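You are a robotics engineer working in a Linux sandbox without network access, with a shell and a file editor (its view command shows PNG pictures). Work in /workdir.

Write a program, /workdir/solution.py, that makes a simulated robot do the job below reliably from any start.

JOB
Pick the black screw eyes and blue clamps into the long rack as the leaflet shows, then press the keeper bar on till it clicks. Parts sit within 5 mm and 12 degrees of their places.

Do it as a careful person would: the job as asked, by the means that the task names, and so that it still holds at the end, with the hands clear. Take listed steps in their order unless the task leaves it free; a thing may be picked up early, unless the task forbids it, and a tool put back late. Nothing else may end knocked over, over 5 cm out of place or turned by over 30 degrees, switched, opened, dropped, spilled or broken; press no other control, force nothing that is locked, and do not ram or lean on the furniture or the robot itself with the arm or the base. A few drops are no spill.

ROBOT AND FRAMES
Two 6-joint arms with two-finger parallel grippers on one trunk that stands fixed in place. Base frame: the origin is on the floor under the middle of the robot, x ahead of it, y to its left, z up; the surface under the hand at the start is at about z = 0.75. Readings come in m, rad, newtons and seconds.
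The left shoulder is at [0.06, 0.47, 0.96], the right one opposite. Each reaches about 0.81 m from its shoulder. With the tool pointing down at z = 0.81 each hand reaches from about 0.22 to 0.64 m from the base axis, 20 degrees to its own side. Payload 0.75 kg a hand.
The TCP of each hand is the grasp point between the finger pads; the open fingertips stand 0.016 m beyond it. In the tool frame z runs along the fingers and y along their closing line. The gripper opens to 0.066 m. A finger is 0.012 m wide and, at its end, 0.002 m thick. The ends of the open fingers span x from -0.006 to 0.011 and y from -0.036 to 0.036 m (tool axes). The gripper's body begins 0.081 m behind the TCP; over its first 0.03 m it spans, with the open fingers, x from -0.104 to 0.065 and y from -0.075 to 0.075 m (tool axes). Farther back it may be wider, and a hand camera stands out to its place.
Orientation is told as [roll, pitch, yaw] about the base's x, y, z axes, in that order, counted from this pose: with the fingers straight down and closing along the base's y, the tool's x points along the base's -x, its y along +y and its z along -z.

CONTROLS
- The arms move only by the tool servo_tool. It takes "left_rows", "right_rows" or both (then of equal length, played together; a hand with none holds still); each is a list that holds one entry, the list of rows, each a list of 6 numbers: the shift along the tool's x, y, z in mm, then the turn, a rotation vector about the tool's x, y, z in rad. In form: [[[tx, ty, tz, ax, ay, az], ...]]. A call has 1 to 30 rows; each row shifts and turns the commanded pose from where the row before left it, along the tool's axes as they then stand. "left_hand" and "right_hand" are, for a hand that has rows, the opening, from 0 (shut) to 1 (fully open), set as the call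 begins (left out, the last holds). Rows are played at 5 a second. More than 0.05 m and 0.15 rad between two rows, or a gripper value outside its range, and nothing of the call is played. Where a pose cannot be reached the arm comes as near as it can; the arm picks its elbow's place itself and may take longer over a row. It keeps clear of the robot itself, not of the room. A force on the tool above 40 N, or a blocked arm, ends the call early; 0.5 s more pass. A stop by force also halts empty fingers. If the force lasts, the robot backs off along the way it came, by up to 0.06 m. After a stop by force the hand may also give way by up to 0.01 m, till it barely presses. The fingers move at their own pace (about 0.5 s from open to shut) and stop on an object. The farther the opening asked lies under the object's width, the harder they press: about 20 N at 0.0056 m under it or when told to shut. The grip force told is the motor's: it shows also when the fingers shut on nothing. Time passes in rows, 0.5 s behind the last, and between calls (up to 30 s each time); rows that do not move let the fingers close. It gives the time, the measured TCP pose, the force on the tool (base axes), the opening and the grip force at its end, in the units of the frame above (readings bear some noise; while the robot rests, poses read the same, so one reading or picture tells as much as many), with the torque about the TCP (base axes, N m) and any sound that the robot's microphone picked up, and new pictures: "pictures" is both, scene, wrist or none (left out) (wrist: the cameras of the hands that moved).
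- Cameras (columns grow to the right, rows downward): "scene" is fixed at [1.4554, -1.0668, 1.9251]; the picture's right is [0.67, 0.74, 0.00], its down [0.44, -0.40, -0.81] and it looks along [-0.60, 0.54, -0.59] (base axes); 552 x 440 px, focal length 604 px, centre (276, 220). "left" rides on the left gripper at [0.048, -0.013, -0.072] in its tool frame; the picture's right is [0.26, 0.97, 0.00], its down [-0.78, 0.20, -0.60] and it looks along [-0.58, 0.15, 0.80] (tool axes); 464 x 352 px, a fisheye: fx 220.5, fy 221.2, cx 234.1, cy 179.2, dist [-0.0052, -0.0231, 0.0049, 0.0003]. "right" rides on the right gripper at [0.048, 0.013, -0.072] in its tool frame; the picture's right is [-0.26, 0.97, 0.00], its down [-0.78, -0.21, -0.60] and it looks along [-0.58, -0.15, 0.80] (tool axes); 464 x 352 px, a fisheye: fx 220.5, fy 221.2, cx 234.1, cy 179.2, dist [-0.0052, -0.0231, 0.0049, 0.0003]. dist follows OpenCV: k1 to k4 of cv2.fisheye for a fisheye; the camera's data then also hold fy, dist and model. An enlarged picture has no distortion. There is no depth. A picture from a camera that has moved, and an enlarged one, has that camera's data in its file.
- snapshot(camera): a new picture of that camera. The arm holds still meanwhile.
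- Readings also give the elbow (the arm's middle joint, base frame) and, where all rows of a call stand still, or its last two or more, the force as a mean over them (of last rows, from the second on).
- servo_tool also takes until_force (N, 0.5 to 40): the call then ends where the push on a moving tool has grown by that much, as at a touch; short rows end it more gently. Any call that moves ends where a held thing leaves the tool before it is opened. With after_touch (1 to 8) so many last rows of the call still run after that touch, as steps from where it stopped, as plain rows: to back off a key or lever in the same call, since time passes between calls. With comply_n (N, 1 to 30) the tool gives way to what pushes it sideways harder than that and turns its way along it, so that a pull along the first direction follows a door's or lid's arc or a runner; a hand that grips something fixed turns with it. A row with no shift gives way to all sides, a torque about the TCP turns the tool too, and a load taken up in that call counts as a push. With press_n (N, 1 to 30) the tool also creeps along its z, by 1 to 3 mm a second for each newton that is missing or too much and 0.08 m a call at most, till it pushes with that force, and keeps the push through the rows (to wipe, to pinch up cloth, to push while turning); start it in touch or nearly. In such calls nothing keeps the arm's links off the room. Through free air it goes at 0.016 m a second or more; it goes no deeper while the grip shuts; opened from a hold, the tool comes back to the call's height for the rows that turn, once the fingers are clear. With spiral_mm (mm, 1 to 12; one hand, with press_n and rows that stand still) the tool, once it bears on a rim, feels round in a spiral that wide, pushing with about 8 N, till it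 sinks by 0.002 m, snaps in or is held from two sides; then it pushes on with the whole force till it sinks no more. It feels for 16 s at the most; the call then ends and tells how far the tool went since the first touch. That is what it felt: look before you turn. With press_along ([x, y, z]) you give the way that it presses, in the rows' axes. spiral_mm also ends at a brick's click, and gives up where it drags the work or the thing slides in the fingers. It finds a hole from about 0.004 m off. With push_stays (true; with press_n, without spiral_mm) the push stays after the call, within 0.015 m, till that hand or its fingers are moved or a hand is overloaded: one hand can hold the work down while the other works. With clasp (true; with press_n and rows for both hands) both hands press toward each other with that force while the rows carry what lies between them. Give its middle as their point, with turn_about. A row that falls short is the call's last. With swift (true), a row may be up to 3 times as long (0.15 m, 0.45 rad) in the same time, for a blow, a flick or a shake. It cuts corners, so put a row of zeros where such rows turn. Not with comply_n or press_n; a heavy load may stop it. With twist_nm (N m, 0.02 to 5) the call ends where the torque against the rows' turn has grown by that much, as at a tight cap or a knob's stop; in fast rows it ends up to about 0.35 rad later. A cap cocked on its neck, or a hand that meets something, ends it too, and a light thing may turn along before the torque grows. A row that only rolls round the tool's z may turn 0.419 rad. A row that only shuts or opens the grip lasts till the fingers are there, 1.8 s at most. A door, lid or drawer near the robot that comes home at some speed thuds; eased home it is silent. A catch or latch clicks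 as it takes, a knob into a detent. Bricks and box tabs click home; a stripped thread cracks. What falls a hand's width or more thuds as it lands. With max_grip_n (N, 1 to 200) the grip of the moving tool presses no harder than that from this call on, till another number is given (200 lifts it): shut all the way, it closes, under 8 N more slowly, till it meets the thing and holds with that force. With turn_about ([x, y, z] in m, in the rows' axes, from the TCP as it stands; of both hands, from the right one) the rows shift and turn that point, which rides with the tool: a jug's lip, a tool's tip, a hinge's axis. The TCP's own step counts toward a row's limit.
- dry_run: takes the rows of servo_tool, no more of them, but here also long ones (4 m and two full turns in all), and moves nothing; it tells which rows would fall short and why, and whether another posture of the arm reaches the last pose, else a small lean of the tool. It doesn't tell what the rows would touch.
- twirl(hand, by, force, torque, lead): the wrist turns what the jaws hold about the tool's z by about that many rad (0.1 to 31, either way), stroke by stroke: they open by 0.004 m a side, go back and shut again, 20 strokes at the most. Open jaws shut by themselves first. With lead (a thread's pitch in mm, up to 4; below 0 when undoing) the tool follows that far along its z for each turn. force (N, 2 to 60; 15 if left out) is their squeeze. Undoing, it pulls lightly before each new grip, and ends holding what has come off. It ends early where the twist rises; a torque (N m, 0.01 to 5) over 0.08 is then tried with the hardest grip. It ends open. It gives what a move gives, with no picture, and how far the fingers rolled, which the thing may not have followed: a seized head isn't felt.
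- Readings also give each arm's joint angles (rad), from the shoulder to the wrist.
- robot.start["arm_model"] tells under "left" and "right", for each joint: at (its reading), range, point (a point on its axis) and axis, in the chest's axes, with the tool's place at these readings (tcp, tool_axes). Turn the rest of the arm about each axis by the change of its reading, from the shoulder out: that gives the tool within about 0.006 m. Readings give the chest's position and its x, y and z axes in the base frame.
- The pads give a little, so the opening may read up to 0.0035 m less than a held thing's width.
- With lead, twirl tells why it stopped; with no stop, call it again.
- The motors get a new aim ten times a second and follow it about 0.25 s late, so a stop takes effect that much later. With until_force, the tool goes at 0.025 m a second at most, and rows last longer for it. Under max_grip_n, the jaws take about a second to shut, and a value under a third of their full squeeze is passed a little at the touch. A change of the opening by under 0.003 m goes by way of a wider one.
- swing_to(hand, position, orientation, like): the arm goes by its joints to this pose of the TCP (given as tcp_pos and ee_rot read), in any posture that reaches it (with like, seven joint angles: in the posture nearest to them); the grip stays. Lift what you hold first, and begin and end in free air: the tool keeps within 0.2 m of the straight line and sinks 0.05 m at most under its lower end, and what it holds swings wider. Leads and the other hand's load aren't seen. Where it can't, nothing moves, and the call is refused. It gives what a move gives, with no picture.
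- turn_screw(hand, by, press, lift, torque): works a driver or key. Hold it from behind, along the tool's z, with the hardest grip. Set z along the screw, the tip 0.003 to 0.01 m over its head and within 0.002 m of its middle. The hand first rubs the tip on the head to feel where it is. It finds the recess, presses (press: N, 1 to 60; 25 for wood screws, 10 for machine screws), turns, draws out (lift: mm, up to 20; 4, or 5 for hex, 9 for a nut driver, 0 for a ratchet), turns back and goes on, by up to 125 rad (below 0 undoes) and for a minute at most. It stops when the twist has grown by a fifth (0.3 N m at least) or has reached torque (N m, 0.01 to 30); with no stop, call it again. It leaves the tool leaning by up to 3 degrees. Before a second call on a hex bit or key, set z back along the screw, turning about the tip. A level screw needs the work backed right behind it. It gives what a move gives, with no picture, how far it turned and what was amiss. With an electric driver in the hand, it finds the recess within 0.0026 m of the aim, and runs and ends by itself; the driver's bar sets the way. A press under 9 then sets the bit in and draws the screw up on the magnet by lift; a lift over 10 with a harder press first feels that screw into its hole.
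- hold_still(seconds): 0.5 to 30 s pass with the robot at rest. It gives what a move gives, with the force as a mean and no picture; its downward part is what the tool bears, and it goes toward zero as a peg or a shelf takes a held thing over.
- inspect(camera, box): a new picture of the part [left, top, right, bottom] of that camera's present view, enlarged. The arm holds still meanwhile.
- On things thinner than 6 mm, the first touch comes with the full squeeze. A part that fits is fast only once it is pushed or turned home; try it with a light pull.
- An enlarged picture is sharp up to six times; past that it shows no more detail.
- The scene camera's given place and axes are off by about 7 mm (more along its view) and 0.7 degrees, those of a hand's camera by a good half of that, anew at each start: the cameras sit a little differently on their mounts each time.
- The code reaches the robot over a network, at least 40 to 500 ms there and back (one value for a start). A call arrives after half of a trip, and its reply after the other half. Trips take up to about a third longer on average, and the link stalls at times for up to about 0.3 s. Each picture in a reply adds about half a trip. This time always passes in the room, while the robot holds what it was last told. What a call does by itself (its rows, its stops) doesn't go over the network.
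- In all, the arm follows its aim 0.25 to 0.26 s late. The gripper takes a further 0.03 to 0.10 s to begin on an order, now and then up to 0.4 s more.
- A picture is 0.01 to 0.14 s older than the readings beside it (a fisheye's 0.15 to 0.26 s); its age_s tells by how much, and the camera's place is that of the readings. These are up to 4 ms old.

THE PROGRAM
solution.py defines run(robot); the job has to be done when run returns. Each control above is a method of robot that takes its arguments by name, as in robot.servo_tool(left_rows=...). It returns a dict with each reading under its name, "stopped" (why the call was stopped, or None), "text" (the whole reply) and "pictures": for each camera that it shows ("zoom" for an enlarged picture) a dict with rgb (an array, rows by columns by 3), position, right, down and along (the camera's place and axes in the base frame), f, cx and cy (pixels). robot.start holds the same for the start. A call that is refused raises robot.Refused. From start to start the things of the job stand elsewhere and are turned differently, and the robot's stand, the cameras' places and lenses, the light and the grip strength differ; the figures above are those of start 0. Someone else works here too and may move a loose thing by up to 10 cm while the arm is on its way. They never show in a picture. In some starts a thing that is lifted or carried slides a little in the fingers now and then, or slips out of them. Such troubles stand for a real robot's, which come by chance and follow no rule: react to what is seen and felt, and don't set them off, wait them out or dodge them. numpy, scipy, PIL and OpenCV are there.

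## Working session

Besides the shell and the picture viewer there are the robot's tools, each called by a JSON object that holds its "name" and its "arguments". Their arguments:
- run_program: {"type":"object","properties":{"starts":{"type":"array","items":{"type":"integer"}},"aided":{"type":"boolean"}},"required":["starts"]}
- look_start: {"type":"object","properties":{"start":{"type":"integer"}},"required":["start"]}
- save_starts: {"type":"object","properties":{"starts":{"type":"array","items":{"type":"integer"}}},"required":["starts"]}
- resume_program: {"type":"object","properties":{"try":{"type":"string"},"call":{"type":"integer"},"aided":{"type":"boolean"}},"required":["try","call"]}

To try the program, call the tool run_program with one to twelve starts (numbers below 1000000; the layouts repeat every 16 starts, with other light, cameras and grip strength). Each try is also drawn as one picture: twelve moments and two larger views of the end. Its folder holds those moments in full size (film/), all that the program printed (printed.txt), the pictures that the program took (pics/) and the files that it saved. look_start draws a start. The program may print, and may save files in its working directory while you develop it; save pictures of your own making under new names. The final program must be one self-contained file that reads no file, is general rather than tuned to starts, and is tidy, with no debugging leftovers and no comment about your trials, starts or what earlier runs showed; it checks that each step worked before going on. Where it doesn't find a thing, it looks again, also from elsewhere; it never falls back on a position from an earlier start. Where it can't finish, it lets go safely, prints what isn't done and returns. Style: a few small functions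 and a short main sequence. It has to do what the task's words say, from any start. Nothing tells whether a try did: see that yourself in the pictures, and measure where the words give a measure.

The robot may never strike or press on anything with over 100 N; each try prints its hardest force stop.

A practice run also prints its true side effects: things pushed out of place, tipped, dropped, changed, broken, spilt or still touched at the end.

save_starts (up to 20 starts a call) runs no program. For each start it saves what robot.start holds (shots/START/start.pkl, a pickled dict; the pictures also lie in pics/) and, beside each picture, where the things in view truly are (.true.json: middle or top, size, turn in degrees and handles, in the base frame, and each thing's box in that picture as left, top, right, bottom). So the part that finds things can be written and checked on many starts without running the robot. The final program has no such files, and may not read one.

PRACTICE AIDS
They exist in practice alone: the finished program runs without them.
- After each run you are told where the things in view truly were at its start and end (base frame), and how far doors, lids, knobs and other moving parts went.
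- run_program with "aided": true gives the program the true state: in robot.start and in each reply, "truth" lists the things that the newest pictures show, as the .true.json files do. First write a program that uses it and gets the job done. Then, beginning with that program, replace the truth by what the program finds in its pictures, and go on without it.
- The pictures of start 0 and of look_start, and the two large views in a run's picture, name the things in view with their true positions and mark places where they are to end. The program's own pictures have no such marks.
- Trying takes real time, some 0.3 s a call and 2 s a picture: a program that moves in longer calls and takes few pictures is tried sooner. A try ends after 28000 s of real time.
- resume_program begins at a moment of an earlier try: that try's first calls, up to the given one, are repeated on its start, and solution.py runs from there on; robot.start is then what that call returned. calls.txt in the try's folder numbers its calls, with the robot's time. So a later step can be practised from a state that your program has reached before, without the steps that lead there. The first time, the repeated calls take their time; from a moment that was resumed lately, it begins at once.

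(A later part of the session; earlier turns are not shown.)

```bash
cd /workdir && cat src/4_arm.py src/5_kinds.py src/6_cell.py
```

```text
# ---------------------------------------------------------------- arms

UPPER_ARM, FOREARM, HAND = 305.9, 300, 199.7
LOWEST = np.array([-2.9, -1.2, 0.42, -1.5, 0.3, -2.98])
HIGHEST = np.array([2.9, 1.39, 2.7, 1.5, 2.13, 2.98])
LEEWAY = np.array([0.1, 0.022, 0.12, 0.1, 0.06, 0.06])  # from these limits to the joints' ends
SPIN = np.eye(6)[5]
FRICTION_SLACK = np.array([5.3, 13, 6.5, 1.5, 1, 4.5]) / 1000
LEAST_TURN = np.array([1.2, 2.5, 3, 2, 2, 3]) / 1000
DROOP = np.array([0, -14, -3, 0, -4, 0]) / 1000


class Arm:
    def __init__(self, robot, side, errors):
        self.robot, self.side, self.reply = robot, side, robot.start
        self.shoulder = 1000 * np.add(robot.start["chest position"], robot.start["arm_model"][side]["point"][1])
        self.shoulder = self.shoulder.round()
        self.lens = robot.start["pictures"][side]
        self.mount = inv(self.reading) @ camera_pose(self.lens)
        self.command, self.lead = self.angles + DROOP, DROOP
        self.errors = errors
        self.load = self.hold = None  # what the fingers hold, and its pose in the tool frame
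        self.source = None  # the pose in which it lay
        self.clicked = False

    @property
    def reading(self):
        roll, pitch, yaw = self.reply[f"{self.side}_ee_rot"]
        place = np.multiply(self.reply[f"{self.side}_tcp_pos"], 1000)
        return shift(*place) @ turn(Z, yaw) @ turn(Y, pitch) @ turn(X, roll) @ DOWN

    @property
    def angles(self):
        return self.inverse(self.reading)

    @property
    def width(self):
        return 1000 * self.reply[f"{self.side}_gripper_width"]

    def links(self, angles):
        """The poses of the forearm, at the elbow, and of the tool."""
        swing, lean, bend, roll, pitch, spin = np.moveaxis(angles, -1, 0)
        elbow = shift(*self.shoulder) @ turn(Z, swing) @ turn(Y, lean) @ shift(z=UPPER_ARM) @ turn(Y, bend)
        return elbow, elbow @ shift(z=FOREARM) @ turn(Z, roll) @ turn(Y, pitch) @ turn(Z, spin) @ shift(z=HAND)

    def inverse(self, tool):
        wrist = tool[..., :3, 3] - HAND * tool[..., :3, Z] - self.shoulder
        length = norm(wrist, axis=-1)
        swing = np.arctan2(wrist[..., Y], wrist[..., X])
        bend = np.arccos(np.clip((length ** 2 - UPPER_ARM ** 2 - FOREARM ** 2) / (2 * UPPER_ARM * FOREARM), -1, 1))
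        lean = np.arccos(wrist[..., Z] / length) - np.arctan2(np.sin(bend), UPPER_ARM / FOREARM + np.cos(bend))
        hand = turn(Y, -lean - bend) @ turn(Z, -swing) @ tool
        return np.stack([swing, lean, bend, np.arctan2(hand[..., Y, Z], hand[..., X, Z]),
                         np.arccos(np.clip(hand[..., Z, Z], -1, 1)), np.arctan2(hand[..., Z, Y], -hand[..., Z, X])], -1)

    def misreading(self, angles):
        """How far the joints truly stand from their readings: by offset, by sag and by scale."""
        _, lean, bend, roll, pitch, _ = np.moveaxis(angles, -1, 0)
        out, up = np.sin(lean + bend), np.cos(lean + bend)
        elbow = 0.3 * out + 0.08 * (out * np.cos(pitch) + up * np.cos(roll) * np.sin(pitch))
        levers = np.stack([0 * out, elbow + 0.3 * np.sin(lean), elbow, -0.08 * out * np.sin(roll) * np.sin(pitch),
                           0.08 * (up * np.sin(pitch) + out * np.cos(roll) * np.cos(pitch)), 0 * out], -1)
        return self.errors[0] + self.errors[1] * levers + self.errors[2] * (angles - [0, 0.8, 0.8, 0, 1.3, 0])

    def tool_at(self, angles):
        return self.links(angles + self.misreading(angles))[1]

    def camera_at(self, angles):
        return self.tool_at(angles) @ self.mount @ twist(self.errors[3])

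    def angles_for(self, tool):
        true = self.inverse(tool)
        return true - self.misreading(true - self.misreading(true))

    def reaches(self, tools, slack=0):
        angles = self.angles_for(tools)
        return ((angles > LOWEST - slack) & (angles < HIGHEST + slack)).all(-1)

    @property
    def tool(self):
        return self.tool_at(self.angles)

    def listen(self, reply):
        self.clicked |= any(sound in str(reply.get("heard")) for sound in ("snap", "click"))
        return reply

    def play(self, rows, opening=None, **options):
        if opening is not None:
            options[f"{self.side}_hand"] = float(np.clip(opening / FULL_OPENING, 0, 1))
        for first in range(0, len(rows), 30):
            options[f"{self.side}_rows"] = [rows[first:first + 30].tolist()]
            self.reply = self.listen(self.robot.servo_tool(**options))
            if self.reply["stopped"] or "out of reach" in self.reply["text"] or "press_n" in options:
                self.command, self.lead = self.angles + DROOP, DROOP
                return False
        return True

    def move(self, goal, step=30, touching=False, **options):
        """Turns the joints to the goal. Each is commanded ahead by what its friction takes up."""
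        change = goal - self.angles
        slack = np.sign(change) * (abs(change) > LEAST_TURN) * FRICTION_SLACK
        start, self.command = self.command, np.clip(goal + self.lead + slack, LOWEST - LEEWAY, HIGHEST + LEEWAY)
        for count in itertools.count(1):
            poses = self.links(np.linspace(start, self.command, count + 1))[1]
            rows = untwist(inv(poses[:-1]) @ poses[1:])
            if norm(rows[:, :3], axis=1).max() <= step and norm(rows[:, 3:], axis=1).max() <= 0.13:
                break
        arrived = self.play(np.vstack([rows, np.zeros((1, 6))]), **options)
        if touching:
            return
        if not arrived:
            raise Failed(f"the {self.side} arm was stopped: {self.reply['stopped'] or 'out of reach'}")
        trust = np.clip(0.35 + 2 * abs(change).max(), 0, 0.9)
        self.lead = np.clip(self.lead + trust * (goal - self.angles), -0.05, 0.05)

    def picture(self, points, margin):
        """An enlarged picture of the points and a margin around them, with the fingers masked."""
        camera = self.camera_at(self.angles)
        local = np.vstack(apply(inv(camera) @ shift(*margin * grid((-1, 1), (-1, 1)).T), points))
        flat = local[:, :2] / np.maximum(local[:, 2:], 5)
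        corners = np.clip([flat.min(0), flat.max(0)], [-1.3, -1.15], [1.3, 0.7])
        box = unit(corners) * np.arctan(norm(corners, axis=1, keepdims=True)) * self.lens["f"]
        size = self.lens["rgb"].shape[1::-1]
        box = np.clip(box + [self.lens["cx"], self.lens["cy"]], [[0, 0], [40, 40]], [np.subtract(size, 40), size])
        reply = self.listen(self.robot.inspect(camera=self.side, box=box.round().astype(int).ravel().tolist()))
        view = View(reply["pictures"]["zoom"], camera, self.angles)
        for finger in np.concatenate([finger_corners(self.width, back) for back in (-1.5, 80)], 1):
            view.hide(apply(self.tool, finger))
        return view


# ---------------------------------------------------------------- the parts

FINGERTIP = shift(3.5, 0, 15.5)
BOTH_WAYS = turn(Z, [0, np.pi])
GRIP = np.dtype([("tool", float, (4, 4)), ("shut", float, (4, 4)), ("opening", float), ("cost", float),
                 ("for_seat", bool)])


def grips(places, opening, depths, pitch=40, roll=30, round_bar=False, cost=0, for_seat=True):
    """Tool poses in a part's frame, leant by up to so many degrees, before and after the fingers have shut
    and squared the part up."""
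    leans = (np.radians(np.linspace(-most, most, 2 * round(most / 9) + 1)) for most in (pitch, roll))
    depth, pitch, roll = grid(depths, *leans).T
    square = shift(z=4.9 * abs(np.sin(pitch)) - depth) @ turn(Y, pitch) @ turn(X, np.pi) @ inv(FINGERTIP)
    places = places.reshape(-1, 1, 4, 4)
    table = np.zeros((len(places), len(depth)), GRIP)
    table["tool"] = places @ turn(X, roll) @ square
    table["shut"] = table["tool"] if round_bar else places @ square
    table["opening"], table["for_seat"] = opening, for_seat
    table["cost"] = cost + (depth - depths[0]) ** 2 + 10 * pitch ** 2 + (10 if round_bar else 40) * roll ** 2
    return table.ravel()


def rolled(degrees, keel=0):
    """Attitudes of a part that is rolled about its lower edge, which runs at the angle keel to its length."""
    return turn(X, np.radians(degrees)) @ turn(Z, -keel * np.sign(degrees))


@dataclass(eq=False)
class Kind:
    name: str
    count: int
    model: np.ndarray
    proof: tuple  # so many points of its outline, and such a share of them, have to be seen
    blob: tuple  # greatest width and least area of its colour, seen from above
    lies: np.ndarray  # the attitudes in which it may lie
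    boxes: list  # poses and sizes that enclose it
    grips: np.ndarray
    seats: np.ndarray  # in the rack's frame
    heights: tuple  # over its seat: free of everything, just over what guides it, and inside that
    play: float


@dataclass(eq=False)
class Thing:
    kind: Kind
    pose: np.ndarray
    seat: np.ndarray = None  # its pose in the rack's frame, once it is in place

    @property
    def seated(self):
        return self.seat is not None

    @property
    def points(self):
        return apply(self.pose, self.kind.model[:, :3])

    @property
    def middle(self):
        return self.points.mean(0)

    @property
    def hulls(self):
        return [apply(self.pose @ pose, grid(*[(-0.5, 0.5)] * 3) * size) for pose, size in self.kind.boxes]


EYE = Kind(
    "black screw eye", 3, EYE_MODEL, proof=(65, 0.5), blob=(18, 150), lies=rolled([0, -40, 40]),
    boxes=[(shift(), (31, 31, 5.5)), (shift(-41), (53, 6, 5.5))],
    grips=np.r_[grips(shift(-35), 14, (2.7, 1.7, 0.7), roll=45, round_bar=True),
                grips(shift(-35) @ BOTH_WAYS[1], 14, (2.7, 1.2), roll=45, round_bar=True, cost=8, for_seat=False)],
    seats=PEGS @ shift(z=10.75), heights=(60, 12, 1), play=2)
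CLAMP = Kind(
    "blue clamp", 3, CLAMP_MODEL, proof=(30, 0.4), blob=(36, 50),
    lies=rolled([0, -21, 21, -42, 42, -65, 65, 90], keel=0.26),
    boxes=[(lever, (51, 4, 12)) for lever in LEVERS],
    grips=np.r_[grips(LEVERS @ shift(-18, 0, 3), 11, (2.7, 1.5)),
                grips(LEVERS @ shift(-18, 0, 3) @ BOTH_WAYS[1], 11, [2.7], cost=8, for_seat=False),
                grips(LEVERS @ rolled([90, -90]) @ shift(z=14) @ BOTH_WAYS[:, None], 25, (4, 2), for_seat=False)],
    seats=POCKETS @ shift(-0.8, 0, 6), heights=(25, 8, 0.5), play=1.7)
BAR = Kind(
    "keeper bar", 1, BAR_MODEL, proof=(90, 0.58), blob=(42, 1100), lies=rolled([0]),
    boxes=[(shift(), (125, 18, 16))],
    grips=np.r_[grips(BOTH_WAYS @ shift(8, 0, 2), 27, (6, 4), pitch=30, roll=14),
                grips(BOTH_WAYS[:, None] @ shift([-54, -30, 0, 30, 54], 0, 4), 24, (7, 4, 1), pitch=30, roll=24,
                      cost=1, for_seat=False)],
    seats=PEGS[1] @ shift(z=48) @ turn(Z, np.pi / 2) @ BOTH_WAYS, heights=(30, 15, 6), play=1.8)
KINDS = EYE, CLAMP, BAR


# ---------------------------------------------------------------- what is known of the workplace

ARM_ERRORS = np.array([[0.025, 0.025, 0.025, 0.04, 0.04, 0.04], [0, 0.03, 0.03, 0.25, 0.25, 0],
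                       [0.008, 0.015, 0.015, 0.015, 0.015, 0.003], [4, 4, 4, 0.007, 0.007, 0.007]]).ravel()
FIRST_DOUBT = np.r_[0, 0, 0, ARM_ERRORS, ARM_ERRORS]
DRIFT = np.r_[0.15, 0.15, 0.0007, np.tile(np.pad(np.full(6, 0.0002), (0, 18)), 2)]


class Cell:
    def __init__(self, robot):
        self.robot = robot
        self.state = np.zeros(3 + 2 * len(ARM_ERRORS))  # the rack's x, y and yaw, then each arm's errors
        self.covariance, self.calibrated = np.diag(FIRST_DOUBT ** 2), False
        self.arms = [Arm(robot, side, errors)
                     for side, errors in zip(("left", "right"), self.state[3:].reshape(2, 4, 6))]
        self.things = []
        self.furniture = {"trunk": (shift(TRUNK_X - 200, 0, 726), (400, 2000, 200)),
                          "table": (shift(450, 0, TABLE_Z - 101), (900, 2000, 200)),
                          "leaflet": (shift(450, 0, TABLE_Z), (400, 2000, 540))}  # anywhere, until it is seen
        self.middle = None  # where the rack stood at first
        self.setbacks = 0

    @property
    def rack(self):
        return shift(*self.state[:2], RACK_Z) @ turn(Z, self.state[2])

    def change(self, step):
        """Adds to the state. Parts that are in the rack go with it."""
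        self.state[:len(step)] += step
        for thing in self.things:
            if thing.seated:
                thing.pose = self.rack @ thing.seat

    def doubt_rack(self, mm):
        self.covariance[:3, :3] += np.diag([mm, mm, mm / 200]) ** 2

    def learn(self, arm, view, model, where):
        """Kalman update of the state from a model whose pose, where(), follows from that state."""
        angles = arm.angles
        expected = inv(where()) @ arm.camera_at(angles)
        nudged = []
        for i in range(len(self.state)):
            self.state[i] += 1e-5
            nudged.append(expected @ inv(arm.camera_at(angles)) @ where())
            self.state[i] -= 1e-5
        slope = untwist(np.array(nudged)).T / 1e-5
        prior = slope @ self.covariance @ slope.T + spread(0.25, 0.001)
        doubt = np.sqrt(prior[:3, :3].trace())
        nudges = [np.zeros(6), *RANDOM.normal(size=(int(doubt), 6)) @ np.linalg.cholesky(prior).T]
        found = max(fit(model, where(), [view], prior, min(2 + 2.5 * doubt, 25), nudge=nudge) for nudge in nudges)
        if (found.matched < 25 + 5 * doubt * (model is RACK_MODEL)
                or found.share < 0.45 + min(doubt / 50, 15 / found.matched)):
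            return False
        gain = self.covariance @ slope.T @ inv(prior)
        self.change(gain @ untwist(inv(where()) @ found.pose))
        self.covariance -= gain @ (prior - found.covariance) @ gain.T
        view.pose = arm.camera_at(angles)
        return True

    def hide_things(self, view, but=None):
        for thing in self.things:
            for hull in thing.hulls if thing is not but else []:
                view.hide(hull)

    def look(self, arm, points, margin):
        """A picture of the points and their surroundings. What it shows of the rack is learned from."""
        view = arm.picture(points, margin)
        clear = view.clear.copy()
        self.hide_things(view)
        self.covariance += np.diag(DRIFT ** 2)
        view.shows_rack = self.learn(arm, view, RACK_MODEL, lambda: self.rack)
        view.clear = clear
        return view

    def obstacles(self, without):
        rack = [(shift(z=-3), (100, 330, 6)), *((pocket @ shift(z=1), (62, 44, 3)) for pocket in POCKETS)]
        for peg in PEGS:
            rack += [(peg @ shift(z=25), (12, 12, 54)), (peg @ shift(z=4), (32, 32, 8)),
                     (peg @ shift(-56, 0, 7), (6, 18, 14))]
        boxes = [*self.furniture.values(), *((self.rack @ pose, size) for pose, size in rack)]
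        return boxes + [(thing.pose @ pose, size) for thing in self.things if thing is not without
                        for pose, size in thing.kind.boxes]

    def things_at(self, spot):
        return [thing for thing in self.things if norm((thing.middle - spot)[:2]) < 16]

    def free_seats(self, thing):
        taken = [other.pose for other in self.known(thing.kind) if other is not thing]
        seats = self.rack @ thing.kind.seats
        return seats[[all(norm((pose - seat)[:2, 3]) > 20 for pose in taken) for seat in seats]]

    def is_seat(self, kind, pose):
        return any(norm(error[:2]) < 3.7 and abs(error[Z]) < 2.8 and norm(error[3:]) < 0.09
                   for error in untwist(inv(self.rack @ kind.seats) @ pose))

    def known(self, kind):
        return [thing for thing in self.things if thing.kind is kind]

    def missing(self, kind):
        return kind.count - sum(thing.seated for thing in self.known(kind))


# ---------------------------------------------------------------- planning

BODY = np.vstack([grid((-76, -40, 0, 37), (-47, 0, 47), [-109], [36]), grid((-60, 0), [0], (-150, -195), [42])])
BODY_GUARD = np.array([(4, 22, -21, 54), (4, -22, -21, 54), (-6, 35, -107, 81), (-6, -35, -107, 81)])
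GUARDED = (shift(-60, 0, 726), (400, 2000, 200))  # the robot stops short of this part of itself
LEANS = np.array([twist([0, 0, 0, x, y, 0]) for x, y in grid(*[np.linspace(-0.6, 0.6, 7)] * 2)])
STOPOVER_COST, HIGHEST_COST = 4, 90


def overlap(middles, radii, boxes):
    """The squared depths to which each set of balls sinks into the boxes."""
    total = np.zeros(middles.shape[:-2])
    for pose, size in boxes:
        x, y, z = np.moveaxis(abs((middles - pose[:3, 3]) @ pose[:3, :3]) - np.divide(size, 2), -1, 0)
        total += np.maximum(radii - np.maximum(np.maximum(x, y), z), 0).max(-1) ** 2
    return total


def intrusion(cell, arm, angles, opening, thing=None, margin=0):
    """How badly the arm, in each of these postures, would meet anything but the thing."""
    balls = [BODY]
    for back in (0, 4, 9, 16, 25, 36, 50, 70):
        corners = finger_corners(opening, back)
        points = np.vstack([*corners, corners[:, 2:].mean(1)])
        balls.append(np.insert(points, 3, 0.08 * back + margin, 1))
    if arm.load and margin:
        balls.append(np.insert(apply(arm.hold, arm.load.kind.model[::6, :3]), 3, 4 + margin, 1))
    balls = np.vstack(balls)
    elbow, tool = arm.links(angles + arm.misreading(angles))
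    return (overlap(apply(tool, balls[:, :3]), balls[:, 3], cell.obstacles(thing or arm.load))
            + overlap(apply(elbow, grid([0], [0], range(0, 301, 30))), 38, cell.furniture.values())
            + overlap(apply(arm.links(angles)[1], BODY_GUARD[:, :3]), BODY_GUARD[:, 3], [GUARDED]) / 4)


def effort(cell, arm, tools, reached, opening, thing=None):
    """What each tool pose costs in lean and in closeness to other things; infinite if not reached."""
    lean = np.arccos(np.clip(-tools[..., Z, Z], -1, 1))
    fine = reached & (lean < 1)
    cost = np.full(fine.shape, np.inf)
    cost[fine] = 10 * lean[fine] ** 2 + 2 * intrusion(cell, arm, arm.angles_for(tools[fine]), opening, thing)
    return cost


def grip_efforts(cell, arm, thing, poses, table, stage):
    """The effort of each grip (columns) on the thing in each of the poses (rows)."""
    cost = np.zeros((len(poses), len(table)))
    slack = SPIN * (0.2 if stage == "tool" else -0.04)
    for opening in np.unique(table["opening"]):
        some = table["opening"] == opening
        tools = poses[:, None] @ table[stage][some]
        reached = arm.reaches(tools, slack) & arm.reaches(shift(z=70) @ tools, slack)
        cost[:, some] = effort(cell, arm, tools, reached, opening, thing)
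    return cost


def stopovers(cell, thing):
    """Free places on the pad to set the thing down, and the cost of getting it from there to a seat."""
    kind, (pad, size) = thing.kind, cell.furniture["pad"]

    def resting(poses):
        return shift(z=PAD_Z - (apply(poses, kind.model[:, :3])[..., Z] - kind.model[:, 9]).min(-1)) @ poses

    x, y, yaw = grid(range(-75, 76, 25), range(-240, 241, 30), np.radians(range(0, 360, 30))).T
    places = resting(shift(pad[X, 3] + x, pad[Y, 3] + y) @ turn(Z, yaw) @ shift(*-kind.model[:, :3].mean(0)))
    points = apply(places, kind.model[::4, :3])
    on_pad = (abs(apply(inv(pad), points)[..., :2]) < np.divide(size[:2], 2) - 10).all((1, 2))
    places = places[on_pad & (overlap(points * [1, 1, 0] + [0, 0, PAD_Z + 15], 14, cell.obstacles(thing)) < 9)]
    table = kind.grips[kind.grips["for_seat"] & (kind.grips["cost"] < 1.6)]
    onward = [table["cost"] + grip_efforts(cell, arm, thing, places, table, "tool")
              + grip_efforts(cell, arm, thing, cell.free_seats(thing), table, "shut").min(0, initial=30)
              for arm in cell.arms]
    lies = kind.lies[kind.lies[:, Z, Z] > 0.7]  # let go like this, it falls flat
    costs = STOPOVER_COST + np.min(onward, (0, 2))[:, None] + 17 * (1 - lies[:, Z, Z])
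    return resting(places[:, None] @ lies).reshape(-1, 4, 4), costs.reshape(-1, 1)


@dataclass(order=True)
class Plan:
    cost: float
    arm: Arm = field(compare=False)
    grip: np.void = field(compare=False, default=None)
    target: np.ndarray = field(compare=False, default=None)


def plan_with(cell, arm, thing, table):
    """The cheapest way to a seat with one of these grips: straight there, or by way of the pad."""
    def cheapest(table, targets, extra):
        cost = table["cost"] + extra + grip_efforts(cell, arm, thing, targets, table, "shut")
        if not cost.size:
            return Plan(np.inf, arm)
        target, grip = np.unravel_index(cost.argmin(), cost.shape)
        return Plan(cost.min(), arm, table[grip], targets[target])

    plan = cheapest(table[table["for_seat"]][:120], cell.free_seats(thing), 0)
    if plan.cost > table["cost"][0] + STOPOVER_COST:
        return min(plan, cheapest(table[:10], *stopovers(cell, thing)))
    return plan


def plan_pick(cell, arm, thing):
    table = thing.kind.grips.copy()
    table["cost"] += grip_efforts(cell, arm, thing, thing.pose[None], table, "tool")[0]
    table["cost"] += 2 * cell.setbacks * RANDOM.random(len(table))  # so that a grip that failed gives way to others
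    return plan_with(cell, arm, thing, table[np.argsort(table["cost"])])


# ---------------------------------------------------------------- moving

NODS = np.array([twist([0, 0, 0, x, y, 0]) for x, y in sorted(grid(*[np.linspace(-0.18, 0.18, 13)] * 2), key=norm)])


def posture(arm, tool):
    """The joint angles for a tool pose, leant about the fingertips as little as it takes to reach it."""
    tools = tool @ FINGERTIP @ NODS @ inv(FINGERTIP)
    reached = arm.reaches(tools, LEEWAY / 2 + SPIN)
    if not reached.any():
        raise Failed(f"the {arm.side} hand does not reach {tool[:3, 3].round()}")
    return arm.angles_for(tools[reached.argmax()])


def within_limits(angles):
    return angles.clip(LOWEST - LEEWAY / 2, HIGHEST + LEEWAY / 2)


def hazard(cell, arm, routes, opening):
    """What each route, a list of postures, costs in length and in closeness to things."""
    postures = np.linspace(routes[:, :-1], routes[:, 1:], 15, axis=2)
    elbows, tools = arm.links(postures)
    steps = norm(np.diff(apply(tools, [(0, 0, 0), (-80, 0, -110)]), axis=2), axis=-1).max(-1)
    over_shoulder = np.maximum(130 - norm((apply(elbows, [0, 0, FOREARM]) - arm.shoulder)[..., 0, :2], axis=-1), 0)
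    closeness = intrusion(cell, arm, postures, opening, margin=8) + over_shoulder ** 2
    return ((1 + closeness[..., 1:] + closeness[..., :-1]) * steps).sum((1, 2))


def travel(cell, arm, tool, **options):
    """Takes the arm to a tool pose, by a raised detour where the straight way is not free."""
    start, goal = arm.angles, within_limits(posture(arm, tool))
    opening = max(arm.width, options.get("opening", 0))
    routes = np.tile([start, start, goal, goal], (80, 1, 1))
    stops = [goal]
    if intrusion(cell, arm, np.linspace(start, goal, 31), opening, margin=8).max() > 4:
        detours = RANDOM.normal([0, -0.3, 0, 0, 0.3, 0], [0.15, 0.15, 0.15, 0, 0.1, 0.3], (80, 2, 6))
        routes[:, 1:3] = within_limits(routes[:, 1:3] + detours * RANDOM.random((80, 2, 1)) ** 2)
        stops = routes[hazard(cell, arm, routes, opening).argmin(), 1:]
    for stop in stops:
        arm.move(stop, **options)


def creep(arm, tool, touching=False):
    arm.move(within_limits(np.unwrap([arm.angles, posture(arm, tool)], axis=0)[1]), 6, touching)


def settle(arm, tool, tolerance, tries=6):
    """Repeats a short move until the fingertips are within the tolerance along x, y and z."""
    for _ in range(tries):
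        creep(arm, tool)
        if norm(((arm.tool - tool) @ FINGERTIP)[:3, 3] / tolerance) < 1:
            return True
    return False


def upright(arm):
    """The attitude of the tool in which its camera looks straight ahead and down."""
    return turn(Z, -0.26 * np.sign(arm.shoulder[Y])) @ DOWN


def park(cell, arm):
    pose = shift(250, 620 if arm.side == "left" else -370, 1120) @ upright(arm)
    if norm((arm.tool - pose)[:3, 3]) > 60:
        travel(cell, arm, pose)


def aim(cell, arm, spot, offset, opening, yaw=0):
    """Parks the other arm and brings the spot to the offset in the tool's frame, as upright as may be,
    and so that the camera sees it past the trunk and from another side than it does now."""
    for other in cell.arms:
        if other is not arm:
            park(cell, other)
    yaws = np.linspace(-3, 3, 21)
    tools = shift(*spot) @ LEANS[:, None] @ turn(Z, yaw + yaws) @ upright(arm) @ shift(*np.negative(offset))
    cost = effort(cell, arm, tools, arm.reaches(tools), FULL_OPENING) + 3 * yaws ** 2
    cameras = (tools @ arm.mount)[..., :3, 3]
    cost += overlap(np.linspace(spot, cameras, 9, axis=-2)[..., 3:, :], 14, [cell.furniture["trunk"]]) / 8
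    cost += np.maximum(7 - norm(cameras - (arm.tool @ arm.mount)[:3, 3], axis=-1) / 10, 0) ** 2
    if cost.min() > HIGHEST_COST:
        raise Failed(f"the {arm.side} hand cannot get a view of {np.round(spot)}")
    travel(cell, arm, tools[np.unravel_index(cost.argmin(), cost.shape)], opening=opening)
```

```bash
cd /workdir && cat src/7_find.py src/8_job.py
```

```text
# ---------------------------------------------------------------- finding things

AREA = np.moveaxis(np.mgrid[150:720:1.5, -450:650:1.5, PAD_Z + 3:PAD_Z + 4][..., 0], 0, -1)


def disc(width):
    return cv2.getStructuringElement(cv2.MORPH_ELLIPSE, (round(width / 3) * 2 + 1,) * 2)


def from_above(view, image):
    return (sample(image, view.project(AREA)) > 0.5).astype(np.uint8)


def blobs(view, colour, widest, least_area):
    """The middles of the narrow patches of a colour that lie on the warm tones of the workplace."""
    mask, ground = (from_above(view, colour_mask(view, shade)) for shade in (colour, LIT))
    unseen = 1 - from_above(view, view.clear) * (AREA[..., X] > TRUNK_X + 10)
    mask[cv2.dilate(cv2.erode(mask | unseen, disc(widest)), disc(widest + 6)) > 0] = 0
    count, labels = cv2.connectedComponents(cv2.dilate(mask, disc(21 if colour == BLUE else 6)))
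    for label in range(1, count):
        patch = (labels == label) & mask
        if patch.sum() * 1.5 ** 2 > least_area and ground[cv2.dilate(patch, disc(30)) > patch].mean() > 0.55:
            yield AREA[patch > 0].mean(0)


def fit_in_turn(model, guess, views, covariance):
    """Fits one view after the other, as the poses of their cameras agree only to a millimetre."""
    total = Fit(guess, covariance, 0, 0)
    for view in views:
        found = fit(model, total.pose, [view], total.covariance + spread(1, 0.001), 7)
        total = Fit(found.pose, found.covariance, total.matched + found.matched, total.share + found.share / len(views))
    return total


def identify(kind, spot, views):
    """The pose of the part of this kind that the views show near the spot, if any."""
    middle = shift(*kind.model[:, :3].mean(0))
    poses = np.vstack(shift(*spot) @ turn(Z, np.radians(range(0, 360, 10))) @ kind.lies[:, None] @ inv(middle))
    level, free = [], []
    for order in itertools.permutations(views):
        for guess in likely_poses(kind.model, poses, order[0], 5):
            flat = shift(*(guess @ middle)[:3, 3]) @ turn(Z, heading(guess)) @ inv(middle)
            level.append(fit_in_turn(kind.model, flat, order, spread(8, [0.002, 0.002, 0.15])))
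            free += [fit_in_turn(kind.model, pose, order, spread(8, 0.15)) for pose in (guess, level[-1].pose)]
    found = plainer(max(level), max(free))
    return found.pose if np.greater((found.matched, found.share), kind.proof).all() else None


def find_rack(cell, arm):
    for x, y in ((420, 90), (360, 60), (480, 60), (420, -20), (420, 200)):
        aim(cell, arm, (x, y, PAD_Z), (-20, 0, 340), 0)
        view = arm.picture((x, y, PAD_Z), 330)
        mask = cv2.morphologyEx(from_above(view, colour_mask(view, ORANGE)), cv2.MORPH_OPEN, disc(40))
        if mask.any():
            poses = shift(*np.median(AREA[mask > 0], 0)[:2], RACK_Z) @ turn(Z, np.radians(range(-90, 90, 3)))
            guesses = likely_poses(RACK_MODEL[RACK_MODEL[:, 11] == ORANGE], poses, view, 3)
            found = best_fit(RACK_MODEL, [*guesses, cell.rack], [view], spread(10, 0.05), 15)
            if found.share > 0.4:
                if norm((found.pose - cell.rack)[:2, 3]) > 10 or cell.setbacks > 2:
                    cell.covariance, cell.calibrated = np.diag(FIRST_DOUBT ** 2), False
                cell.change([*found.pose[:2, 3], heading(found.pose)] - cell.state[:3])
                cell.doubt_rack(10)
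                if cell.look(arm, apply(cell.rack, RACK_MODEL[:, :3]), 15).shows_rack:
                    return
    raise Failed("the rack was not found")


def find_furniture(cell, views):
    """Locates what the arms must keep clear of: the leaflet, the pad, and the foam and trays behind it."""
    def search(model, z, xs, ys, loose):
        guesses = shift(*(grid(xs, ys, [z]) + [*cell.middle, 0]).T)
        pose = best_fit(model, guesses, views, spread([50, loose, 0.1], [3e-4, 3e-4, 0.1]), 25, 1.2).pose
        return shift(*pose[:2, 3], z) @ turn(Z, heading(pose))

    leaflet = search(LEAFLET_MODEL, TABLE_Z + 2, (-110, -50, 10), range(-700, -440, 50), 50)
    cell.furniture["leaflet"] = leaflet @ PANEL @ shift(z=-25), (300, 424, 54)
    pad = search(PAD_MODEL, PAD_Z, (-110, -50, 10), (-60, 0, 60), 50)
    cell.furniture["pad"] = pad @ shift(z=-21), (220, 560, 40)
    x, y = pad[:2, 3] - cell.middle
    foam = search(FOAM_MODEL, FOAM_Z, (x + 145, x + 175), [y], 1)
    cell.furniture["foam"] = foam @ shift(200, -180, -30), (400, 550, 60)
    cell.furniture["trays"] = foam @ shift(27, 300, -38), (100, 330, 60)


def calibrate(cell, arm):
    """Shows the arm's camera the rack from several sides, and its own fingers."""
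    spot = apply(cell.rack, [-10, 0.1 * arm.shoulder[Y], 0])[0]
    for yaw, distance, opening in ((0, 170, 50), (1.1, 120, 35), (2.2, 140, 20), (-1.2, 130, 35)):
        aim(cell, arm, spot, (0, 0, distance), opening, -yaw * np.sign(arm.shoulder[Y]))
        if not cell.look(arm, apply(cell.rack, RACK_MODEL[:, :3]), 10).shows_rack:
            raise Failed("the rack is not where it was")
        view = cell.look(arm, apply(arm.tool, np.vstack(finger_corners(arm.width, 0))), 22)
        view.clear[4:-4, 4:-4] = 1
        cell.learn(arm, view, finger_model(arm.width), lambda: arm.tool)


def note(cell, arm, kind, spot):
    """Takes a closer picture of a spot at which a part may lie that is not known yet."""
    if not cell.things_at(spot):
        pose = identify(kind, spot, [cell.look(arm, spot, 75)])
        if pose is not None and abs(pose[Z, 3] - spot[Z]) < 23 and not cell.things_at(Thing(kind, pose).middle):
            cell.things.append(Thing(kind, pose))


def overview(cell):
    """Looks over the whole table from above; after a setback, from other places than before."""
    left, right = cell.arms
    for arm, x, y in ((left, 0, 0), (left, -110, 0), (left, -110, 260), (left, 0, 260),
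                      (right, -110, -260), (right, 0, -260)):
        spot = (*cell.middle + (x, y) + RANDOM.uniform(-20, 20, 2) * min(cell.setbacks, 3), PAD_Z)
        aim(cell, arm, spot, (-20, 0, 340), 0)
        yield arm, cell.look(arm, spot, 190)


def survey(cell):
    views = []
    for arm, view in overview(cell):
        for kind in (BAR, CLAMP, EYE):
            for spot in blobs(view, kind.model[0, 11], *kind.blob):
                if abs(spot[Y] - view.pose[Y, 3]) < 300 and spot[X] < cell.middle[X] + 190:
                    note(cell, arm, kind, spot)
        views.append(view)
    find_furniture(cell, views)


def search_seats(cell, arm, kind):
    spots = [Thing(kind, seat).middle for seat in cell.rack @ kind.seats]
    aim(cell, arm, np.mean(spots, 0), (0, 0, 200), 0)
    for spot in spots:
        note(cell, arm, kind, spot)


def take_stock(cell):
    """Finds the rack and the loose parts anew, and what else has not been measured yet."""
    left, right = cell.arms
    cell.things = [thing for thing in cell.things if thing.seated]
    find_rack(cell, left)
    if "pad" not in cell.furniture:
        cell.middle = cell.state[:2].copy()
        find_furniture(cell, [view for _, view in overview(cell)])
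    if not cell.calibrated:
        calibrate(cell, right)
        calibrate(cell, left)
        cell.calibrated = True
    survey(cell)
    for kind in KINDS:
        if len(cell.known(kind)) < kind.count:
            search_seats(cell, left, kind)


def nearest_arm(cell, thing):
    return min(cell.arms, key=lambda arm: norm(thing.middle - arm.shoulder) + 100 * (arm.side == "right"))


def examine(cell, arm, thing):
    """Locates the thing closely, from two sides, and sees whether it is in a seat."""
    views = []
    for offset in ((25, 55 * np.sign(arm.shoulder[Y]), 95), (30, 0, 85)):
        aim(cell, arm, thing.middle, offset, 45)
        cell.doubt_rack(0.5)
        views.append(cell.look(arm, thing.points, 30))
    for view in views:
        view.pose = arm.camera_at(view.angles)
        cell.hide_things(view, but=thing)
    pose = identify(thing.kind, thing.middle, views)
    if pose is None:
        cell.things.remove(thing)
        raise Failed(f"a {thing.kind.name} is no longer where it was")
    thing.pose, thing.seat = pose, inv(cell.rack) @ pose if cell.is_seat(thing.kind, pose) else None
    for double in cell.things_at(thing.middle):
        if double is not thing and double.kind is thing.kind:
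            cell.things.remove(double)


# ---------------------------------------------------------------- the job

LEAST_WIDTH = 0.7  # fingers that shut further hold nothing
CLEAR_Z = 860  # a tool at this height is clear of the pegs


def check_hold(cell, arm, also=np.zeros((0, 3))):
    """Measures how the part sits in the fingers. Tells whether both it and the rack were seen."""
    thing = arm.load
    if arm.width < LEAST_WIDTH:
        raise Failed(f"the {thing.kind.name} is not in the fingers")
    thing.pose = arm.tool @ arm.hold
    cell.doubt_rack(1)
    view = cell.look(arm, np.vstack([thing.points, also]), 25)
    cell.hide_things(view, but=thing)
    swings = arm.tool @ FINGERTIP @ turn(Y, np.linspace(-0.6, 0.6, 7)) @ inv(FINGERTIP) @ arm.hold
    found = plainer(fit(thing.kind.model, thing.pose, [view], spread([3, 0.8, 1], [0.002, 0.002, 0.02]), 5),
                    best_fit(thing.kind.model, swings, [view], spread([5, 2, 3], 0.1), 7))
    if found.share < 0.45:
        return False
    thing.pose, arm.hold = found.pose, inv(arm.tool) @ found.pose
    return view.shows_rack


def pick(cell, arm, thing, grip):
    travel(cell, arm, thing.pose @ grip["tool"] @ shift(z=-50), opening=grip["opening"])
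    settle(arm, thing.pose @ grip["tool"] @ shift(z=-24), (3, 3, 6))
    view = cell.look(arm, thing.points, 25)
    found = fit(thing.kind.model, thing.pose, [view], spread([3, 3, 0.3], [0.002, 0.002, 0.03]), 5)
    if found.share < 0.4:
        raise Failed(f"a {thing.kind.name} has moved")
    thing.pose = arm.source = found.pose
    settle(arm, thing.pose @ grip["tool"] @ shift(z=-15), (1.5, 1.5, 4))
    settle(arm, thing.pose @ grip["tool"], (3, 3, 1.2), 2)
    if (arm.tool - thing.pose @ grip["tool"])[Z, 3] > 5:
        raise Failed(f"the fingers do not get past a {thing.kind.name}")
    arm.play(np.zeros((4, 6)), opening=0)
    arm.load, arm.hold = thing, inv(grip["shut"])
    creep(arm, shift(z=55) @ arm.tool)
    check_hold(cell, arm)


def misfit(thing, target):
    """How far the thing is from the target at most, sideways, and how high above it at least."""
    offsets = thing.points - apply(target, thing.kind.model[:, :3])
    return norm(offsets[:, :2], axis=1).max(), offsets[:, Z].min()


def insert(cell, arm, seat):
    """Lowers the held part into a seat, given in the rack's frame."""
    thing = arm.load
    free, over, inside = thing.kind.heights

    def tool_at(height):
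        return shift(z=height) @ cell.rack @ seat @ inv(arm.hold)

    arm.clicked = False
    for height in (free + 40, free + 10):
        travel(cell, arm, tool_at(height))
        if not check_hold(cell, arm, apply(cell.rack @ seat, thing.kind.model[:, :3])):
            raise Failed(f"the {thing.kind.name} and its seat are not both in sight")
    settle(arm, tool_at(free), (2, 2, 6))
    for _ in range(8):
        settle(arm, tool_at(over), (1, 1, 3))
        creep(arm, tool_at(inside), touching=True)
        check_hold(cell, arm)
        sideways, height = misfit(thing, cell.rack @ seat)
        if arm.clicked or sideways < thing.kind.play and height < inside + 2.2:
            return
    raise Failed(f"the {thing.kind.name} does not go into its seat")


def press_home(arm):
    """Pushes the held bar down, harder each time, until it clicks."""
    for force in (4, 10, 18):
        if not arm.clicked:
            arm.play(np.zeros((8, 6)), press_n=force, press_along=(-arm.tool[Z, :3]).tolist())
    return arm.clicked


def set_down(cell, arm, pose):
    travel(cell, arm, shift(z=50) @ pose @ inv(arm.hold))
    check_hold(cell, arm)
    settle(arm, shift(z=12) @ pose @ inv(arm.hold), (4, 4, 2))
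    creep(arm, shift(z=1.5) @ pose @ inv(arm.hold), touching=True)
    arm.load.pose = pose


def let_go(arm):
    """Stops pushing, opens the fingers a little and draws them back."""
    arm.load = arm.hold = None
    arm.move(arm.angles, touching=True)
    arm.play(np.zeros((4, 6)), opening=arm.width + 6.5)
    creep(arm, arm.tool @ shift(z=-45))


def transfer(cell, thing):
    """Takes a loose part to its seat, or to a place on the pad from which it gets there more easily."""
    arm = nearest_arm(cell, thing)
    examine(cell, arm, thing)
    if thing.seated:
        return
    plan = min(plan_pick(cell, arm, thing) for arm in cell.arms)
    if plan.arm is not arm:
        arm = plan.arm
        examine(cell, arm, thing)
        plan = plan_pick(cell, arm, thing)
    if plan.cost > HIGHEST_COST:
        raise Failed(f"there is no safe grip on a {thing.kind.name}")
    pick(cell, arm, thing, plan.grip)
    plan.grip["shut"], plan.grip["cost"] = inv(arm.hold), 0
    plan = plan_with(cell, arm, thing, np.array([plan.grip]))
    if plan.cost > HIGHEST_COST:
        raise Failed(f"the {thing.kind.name} sits askew in the fingers")
    if cell.is_seat(thing.kind, plan.target):
        seat = inv(cell.rack) @ plan.target
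        insert(cell, arm, seat)
        if thing.kind is BAR and press_home(arm):
            thing.seat = seat
    else:
        set_down(cell, arm, plan.target)
    let_go(arm)
    if not thing.seated:
        examine(cell, arm, thing)


def free_hands(cell):
    """Raises the hands and puts what one still holds back where it came from."""
    for arm in cell.arms:
        creep(arm, shift(z=max(CLEAR_Z - arm.tool[Z, 3], 0)) @ arm.tool)
        if arm.load and arm.width > LEAST_WIDTH:
            set_down(cell, arm, arm.source)
        if arm.load:
            let_go(arm)


def advance(cell):
    """Does the next step in the leaflet's order. Before the bar, it looks once more at the parts in the rack."""
    if not cell.missing(EYE) and not cell.missing(CLAMP):
        for thing in [thing for thing in cell.things if thing.seated]:
            examine(cell, nearest_arm(cell, thing), thing)
    kind = next(filter(cell.missing, KINDS))
    loose = [thing for thing in cell.known(kind) if not thing.seated]
    if not loose:
        raise Failed(f"no loose {kind.name} is in sight")
    transfer(cell, loose[cell.setbacks % len(loose)])


def withdraw(cell):
    for arm in cell.arms:
        park(cell, arm)


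def attempt(cell, *steps):
    """Runs the steps and counts the setbacks in a row."""
    try:
        for step in steps:
            step(cell)
        cell.setbacks = 0
    except (Failed, cell.robot.Refused) as trouble:
        print(f"Setback: {trouble}.")
        cell.setbacks += 1


def run(robot):
    cell = Cell(robot)
    attempt(cell, take_stock)
    for _ in range(40):
        if cell.missing(BAR) and cell.setbacks < 6:
            attempt(cell, *[free_hands, take_stock] * bool(cell.setbacks), advance)
    attempt(cell, free_hands, withdraw)
    missing = [f"{cell.missing(kind)} x {kind.name}" for kind in KINDS if cell.missing(kind)]
    print(f"Not done: {', '.join(missing)}." if missing else "The rack is filled and the keeper bar is on.")
```

```bash
cd /workdir && cat vw.py; cat dev.py; cat rec.py; cat brief.sh; ./brief.sh 021_start46 40 75 | cut -c1-220 | head -70
```

```text
exec(open('/workdir/off.py').read())
_c={}
def getview(run,call):
    if run not in _c: _c[run]=load(run),pickle.load(open(f'/workdir/tmp/views_{run}.pkl','rb'))
    log,V=_c[run]; d=V[call]; v=View(log[call][2]['pictures']['zoom'],d['pose']); v.clear=d['clear'].astype(np.float32); v.d=d; v.shows_rack=d['shows']; v.truth=log[call][2].get('truth'); return v
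def calls(run):
    if run not in _c: _c[run]=load(run),pickle.load(open(f'/workdir/tmp/views_{run}.pkl','rb'))
    return sorted(_c[run][1])
def crop(view,items,centre,half,out=460,text=''):
    u=view.project(centre)[0]; s=half*view.focal/apply(inv(view.pose),centre)[0,2]; sc=out/2/s
    im=draw(view,items,sc); u=((u+.5)*sc).astype(int); im=cv2.copyMakeBorder(im,out,out,out,out,0)[u[1]+out//2:u[1]+out//2+out,u[0]+out//2:u[0]+out//2+out].copy()
    cv2.putText(im,str(text),(3,14),0,0.5,(255,255,255),1); return im

_out=None; _depth=[0]; _robot=[None]; FITS=[]
def say(*a):
    if _out: print(f'[{len(_robot[0].log)-1}]'+' '*_depth[0],*a,file=_out,flush=True)
def fmt(v):
    if isinstance(v,np.ndarray) and v.shape==(4,4):
        T=v if v[2,2]>-0.3 else v@DOWN
        return '<%.1f %.1f %.1f|%.1f %.1f %.1f>'%(*T[:3,3],*Rotation.from_matrix(T[:3,:3]).as_euler('ZYX',degrees=True))
    if isinstance(v,Thing): return v.kind.name.split()[-1]+fmt(v.pose)
    if isinstance(v,Kind): return v.name.split()[-1]
    if isinstance(v,Arm): return v.side[0].upper()
    if isinstance(v,Fit): return 'fit%s n%.0f s%.2f'%(fmt(v.pose),v.matched,v.share)
    if isinstance(v,Plan): return 'plan inf' if v.cost>1e9 else 'plan %.1f %s grip%s to%s'%(v.cost,fmt(v.arm),fmt(v.grip['tool']@FINGERTIP@turn(X,np.pi)),fmt(v.target))
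    if isinstance(v,(bool,np.bool_,str,int)) or v is None: return str(v)
    if isinstance(v,float): return '%.2f'%v
    if isinstance(v,np.ndarray) and v.size<7: return str(v.round(1))
    return ''
def trace(name,after=None,enter=False):
    if name not in globals(): return
    f=globals()[name]
    def g(*a,**k):
        if enter: say(name,*filter(None,map(fmt,a)))
        _depth[0]+=1; t=time.process_time(); n=len(_robot[0].log)
        try: r=f(*a,**k)
        except Failed as e: say(name,'FAILED',e); raise
        finally: _depth[0]-=1
        t=time.process_time()-t
        if after or not enter: say(name,after(r,a,len(_robot[0].log)-n) if after else fmt(r),'cpu%.0f'%t if t>2 else '')
        return r
    globals()[name]=g
_fit=fit; _best=best_fit; _inbest=[0]
def fit(model,guess,views,*a,**k):
    r=_fit(model,guess,views,*a,**k)
    if not _inbest[0]: FITS.append((len(_robot[0].log)-1,model,r,[(v,v.pose) for v in views])); del FITS[:-KEEP]
    return r
def best_fit(model,guesses,views,*a):
    _inbest[0]=1; r=_best(model,guesses,views,*a); _inbest[0]=0; FITS.append((len(_robot[0].log)-1,model,r,[(v,v.pose) for v in views])); return r
_plainer=plainer; _pl=['']
def plainer(a,b):
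    r=_plainer(a,b); _pl[0]='%s n%.0f/%.0f s%.2f/%.2f'%('plain' if r is a else 'FREE',a.matched,b.matched,a.share,b.share); _pl[1:]=[r]; return r
KEEP=100
def last(i=-1): return 'n%.0f s%.2f'%(FITS[i][2].matched,FITS[i][2].share)
for n in ('transfer','pick','insert','calibrate','survey','let_go','set_down','free_hands'): trace(n,enter=True)
trace('plan_with'); trace('press_home',lambda r,a,n:f'{r} x{n} '); trace('misfit',lambda r,a,n:'%.2f %.1f %s'%(*r,fmt(inv(a[1])@a[0].pose)))
trace('examine',lambda r,a,n:f'{fmt(a[1])} seated={a[2].seated} {fmt(inv(a[0].rack)@a[2].pose)}')
trace('identify',lambda r,a,n:f'{fmt(a[0])} {fmt(a[1])} {"NO" if r is None else "ok"} {fmt(_pl[1].pose)} {_pl[0]}')
trace('settle',lambda r,a,n:f'{r} x{n} z{a[1][2,3]:.0f} {fmt(((a[0].tool-a[1])@FINGERTIP)[:3,3])}')
trace('check_hold',lambda r,a,n:f'w{a[1].width:.1f} grip{fmt(inv(a[1].hold)@FINGERTIP@turn(X,np.pi))} {_pl[0]} rack {_learned[0]}')
trace('find_rack',lambda r,a,n:fmt(a[0].rack)+last())
trace('find_furniture',lambda r,a,n:' '.join(k+fmt(v[0] if k!='leaflet' else v[0]@shift(z=25)@inv(PANEL)) for k,v in a[0].furniture.items() if k in('leaflet','pad','foam')))
_learn=Cell.learn; _learned=['']
def learn(self,arm,view,model,where):
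    global cell
    cell=self; a=inv(self.rack)@arm.tool; del FITS[:]; r=_learn(self,arm,view,model,where); f=max(x[2] for x in FITS)
    d=(inv(self.rack)@arm.tool-a)[:3,3]; _learned[0]='%s n%.0f s%.2f'%(r,f.matched,f.share)
    if (r and norm(d)>3) or (not r and f.matched/max(f.share,1e-3)>100): say('learn',fmt(arm),len(FITS),_learned[0],fmt(d))
    return r
Cell.learn=learn
_run=run
def print(*a,**k):
    import builtins
    if 'file' not in k: say('PRINT',*a)
    builtins.print(*a,**k)
def run(robot): dev(robot,_run)
def dev(robot,body,out='out.txt'):
    global _out
    live=not hasattr(type(robot),'replay'); robot=_robot[0]=Rec(robot) if live else robot; _out=open(out,'w')
    try: body(robot)
    except Exception: say(traceback.format_exc()); print('EXC',traceback.format_exc()[-300:]) if live else 0
    finally:
        if live: robot.save()


import pickle, time, traceback
class Rec:
    def __init__(s,robot): s.robot=robot; s.log=[('start',{},robot.start)]; s.start=robot.start; s.Refused=robot.Refused
    def __getattr__(s,n):
        def f(**k):
            r=getattr(s.robot,n)(**k); c=dict(r); c['pictures']={a:{x:y for x,y in p.items() if x!='rgb'} for a,p in r.get('pictures',{}).items()}
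            s.log.append((n,k,c)); return r
        return f
    def save(s,name='log.pkl'): pickle.dump(s.log,open(name,'wb'))
#!/bin/bash
# brief.sh RUN [from to] [pattern to drop]
awk -v a=${2:-0} -v b=${3:-99999} '{n=substr($1,2)+0; if(n>=a&&n<=b)print}' runs/$1/out.txt | grep -v "${4:-settle\|identify\|check_hold\|let_go\|insert \|pick \|misfit}" | sed 's/plan_with //; s/  */ /g' | cut -c1-135
[45] survey
[69] find_furniture leaflet<373.5 -573.1 752.0|5.0 0.0 0.0> pad<366.9 1.6 740.0|0.6 0.0 0.0> foam<729.8 -178.1 760.0|0.1 0.0 0.0> 
[74] transfer eye<299.3 -29.7 760.4|-120.1 -0.0 0.0>
```

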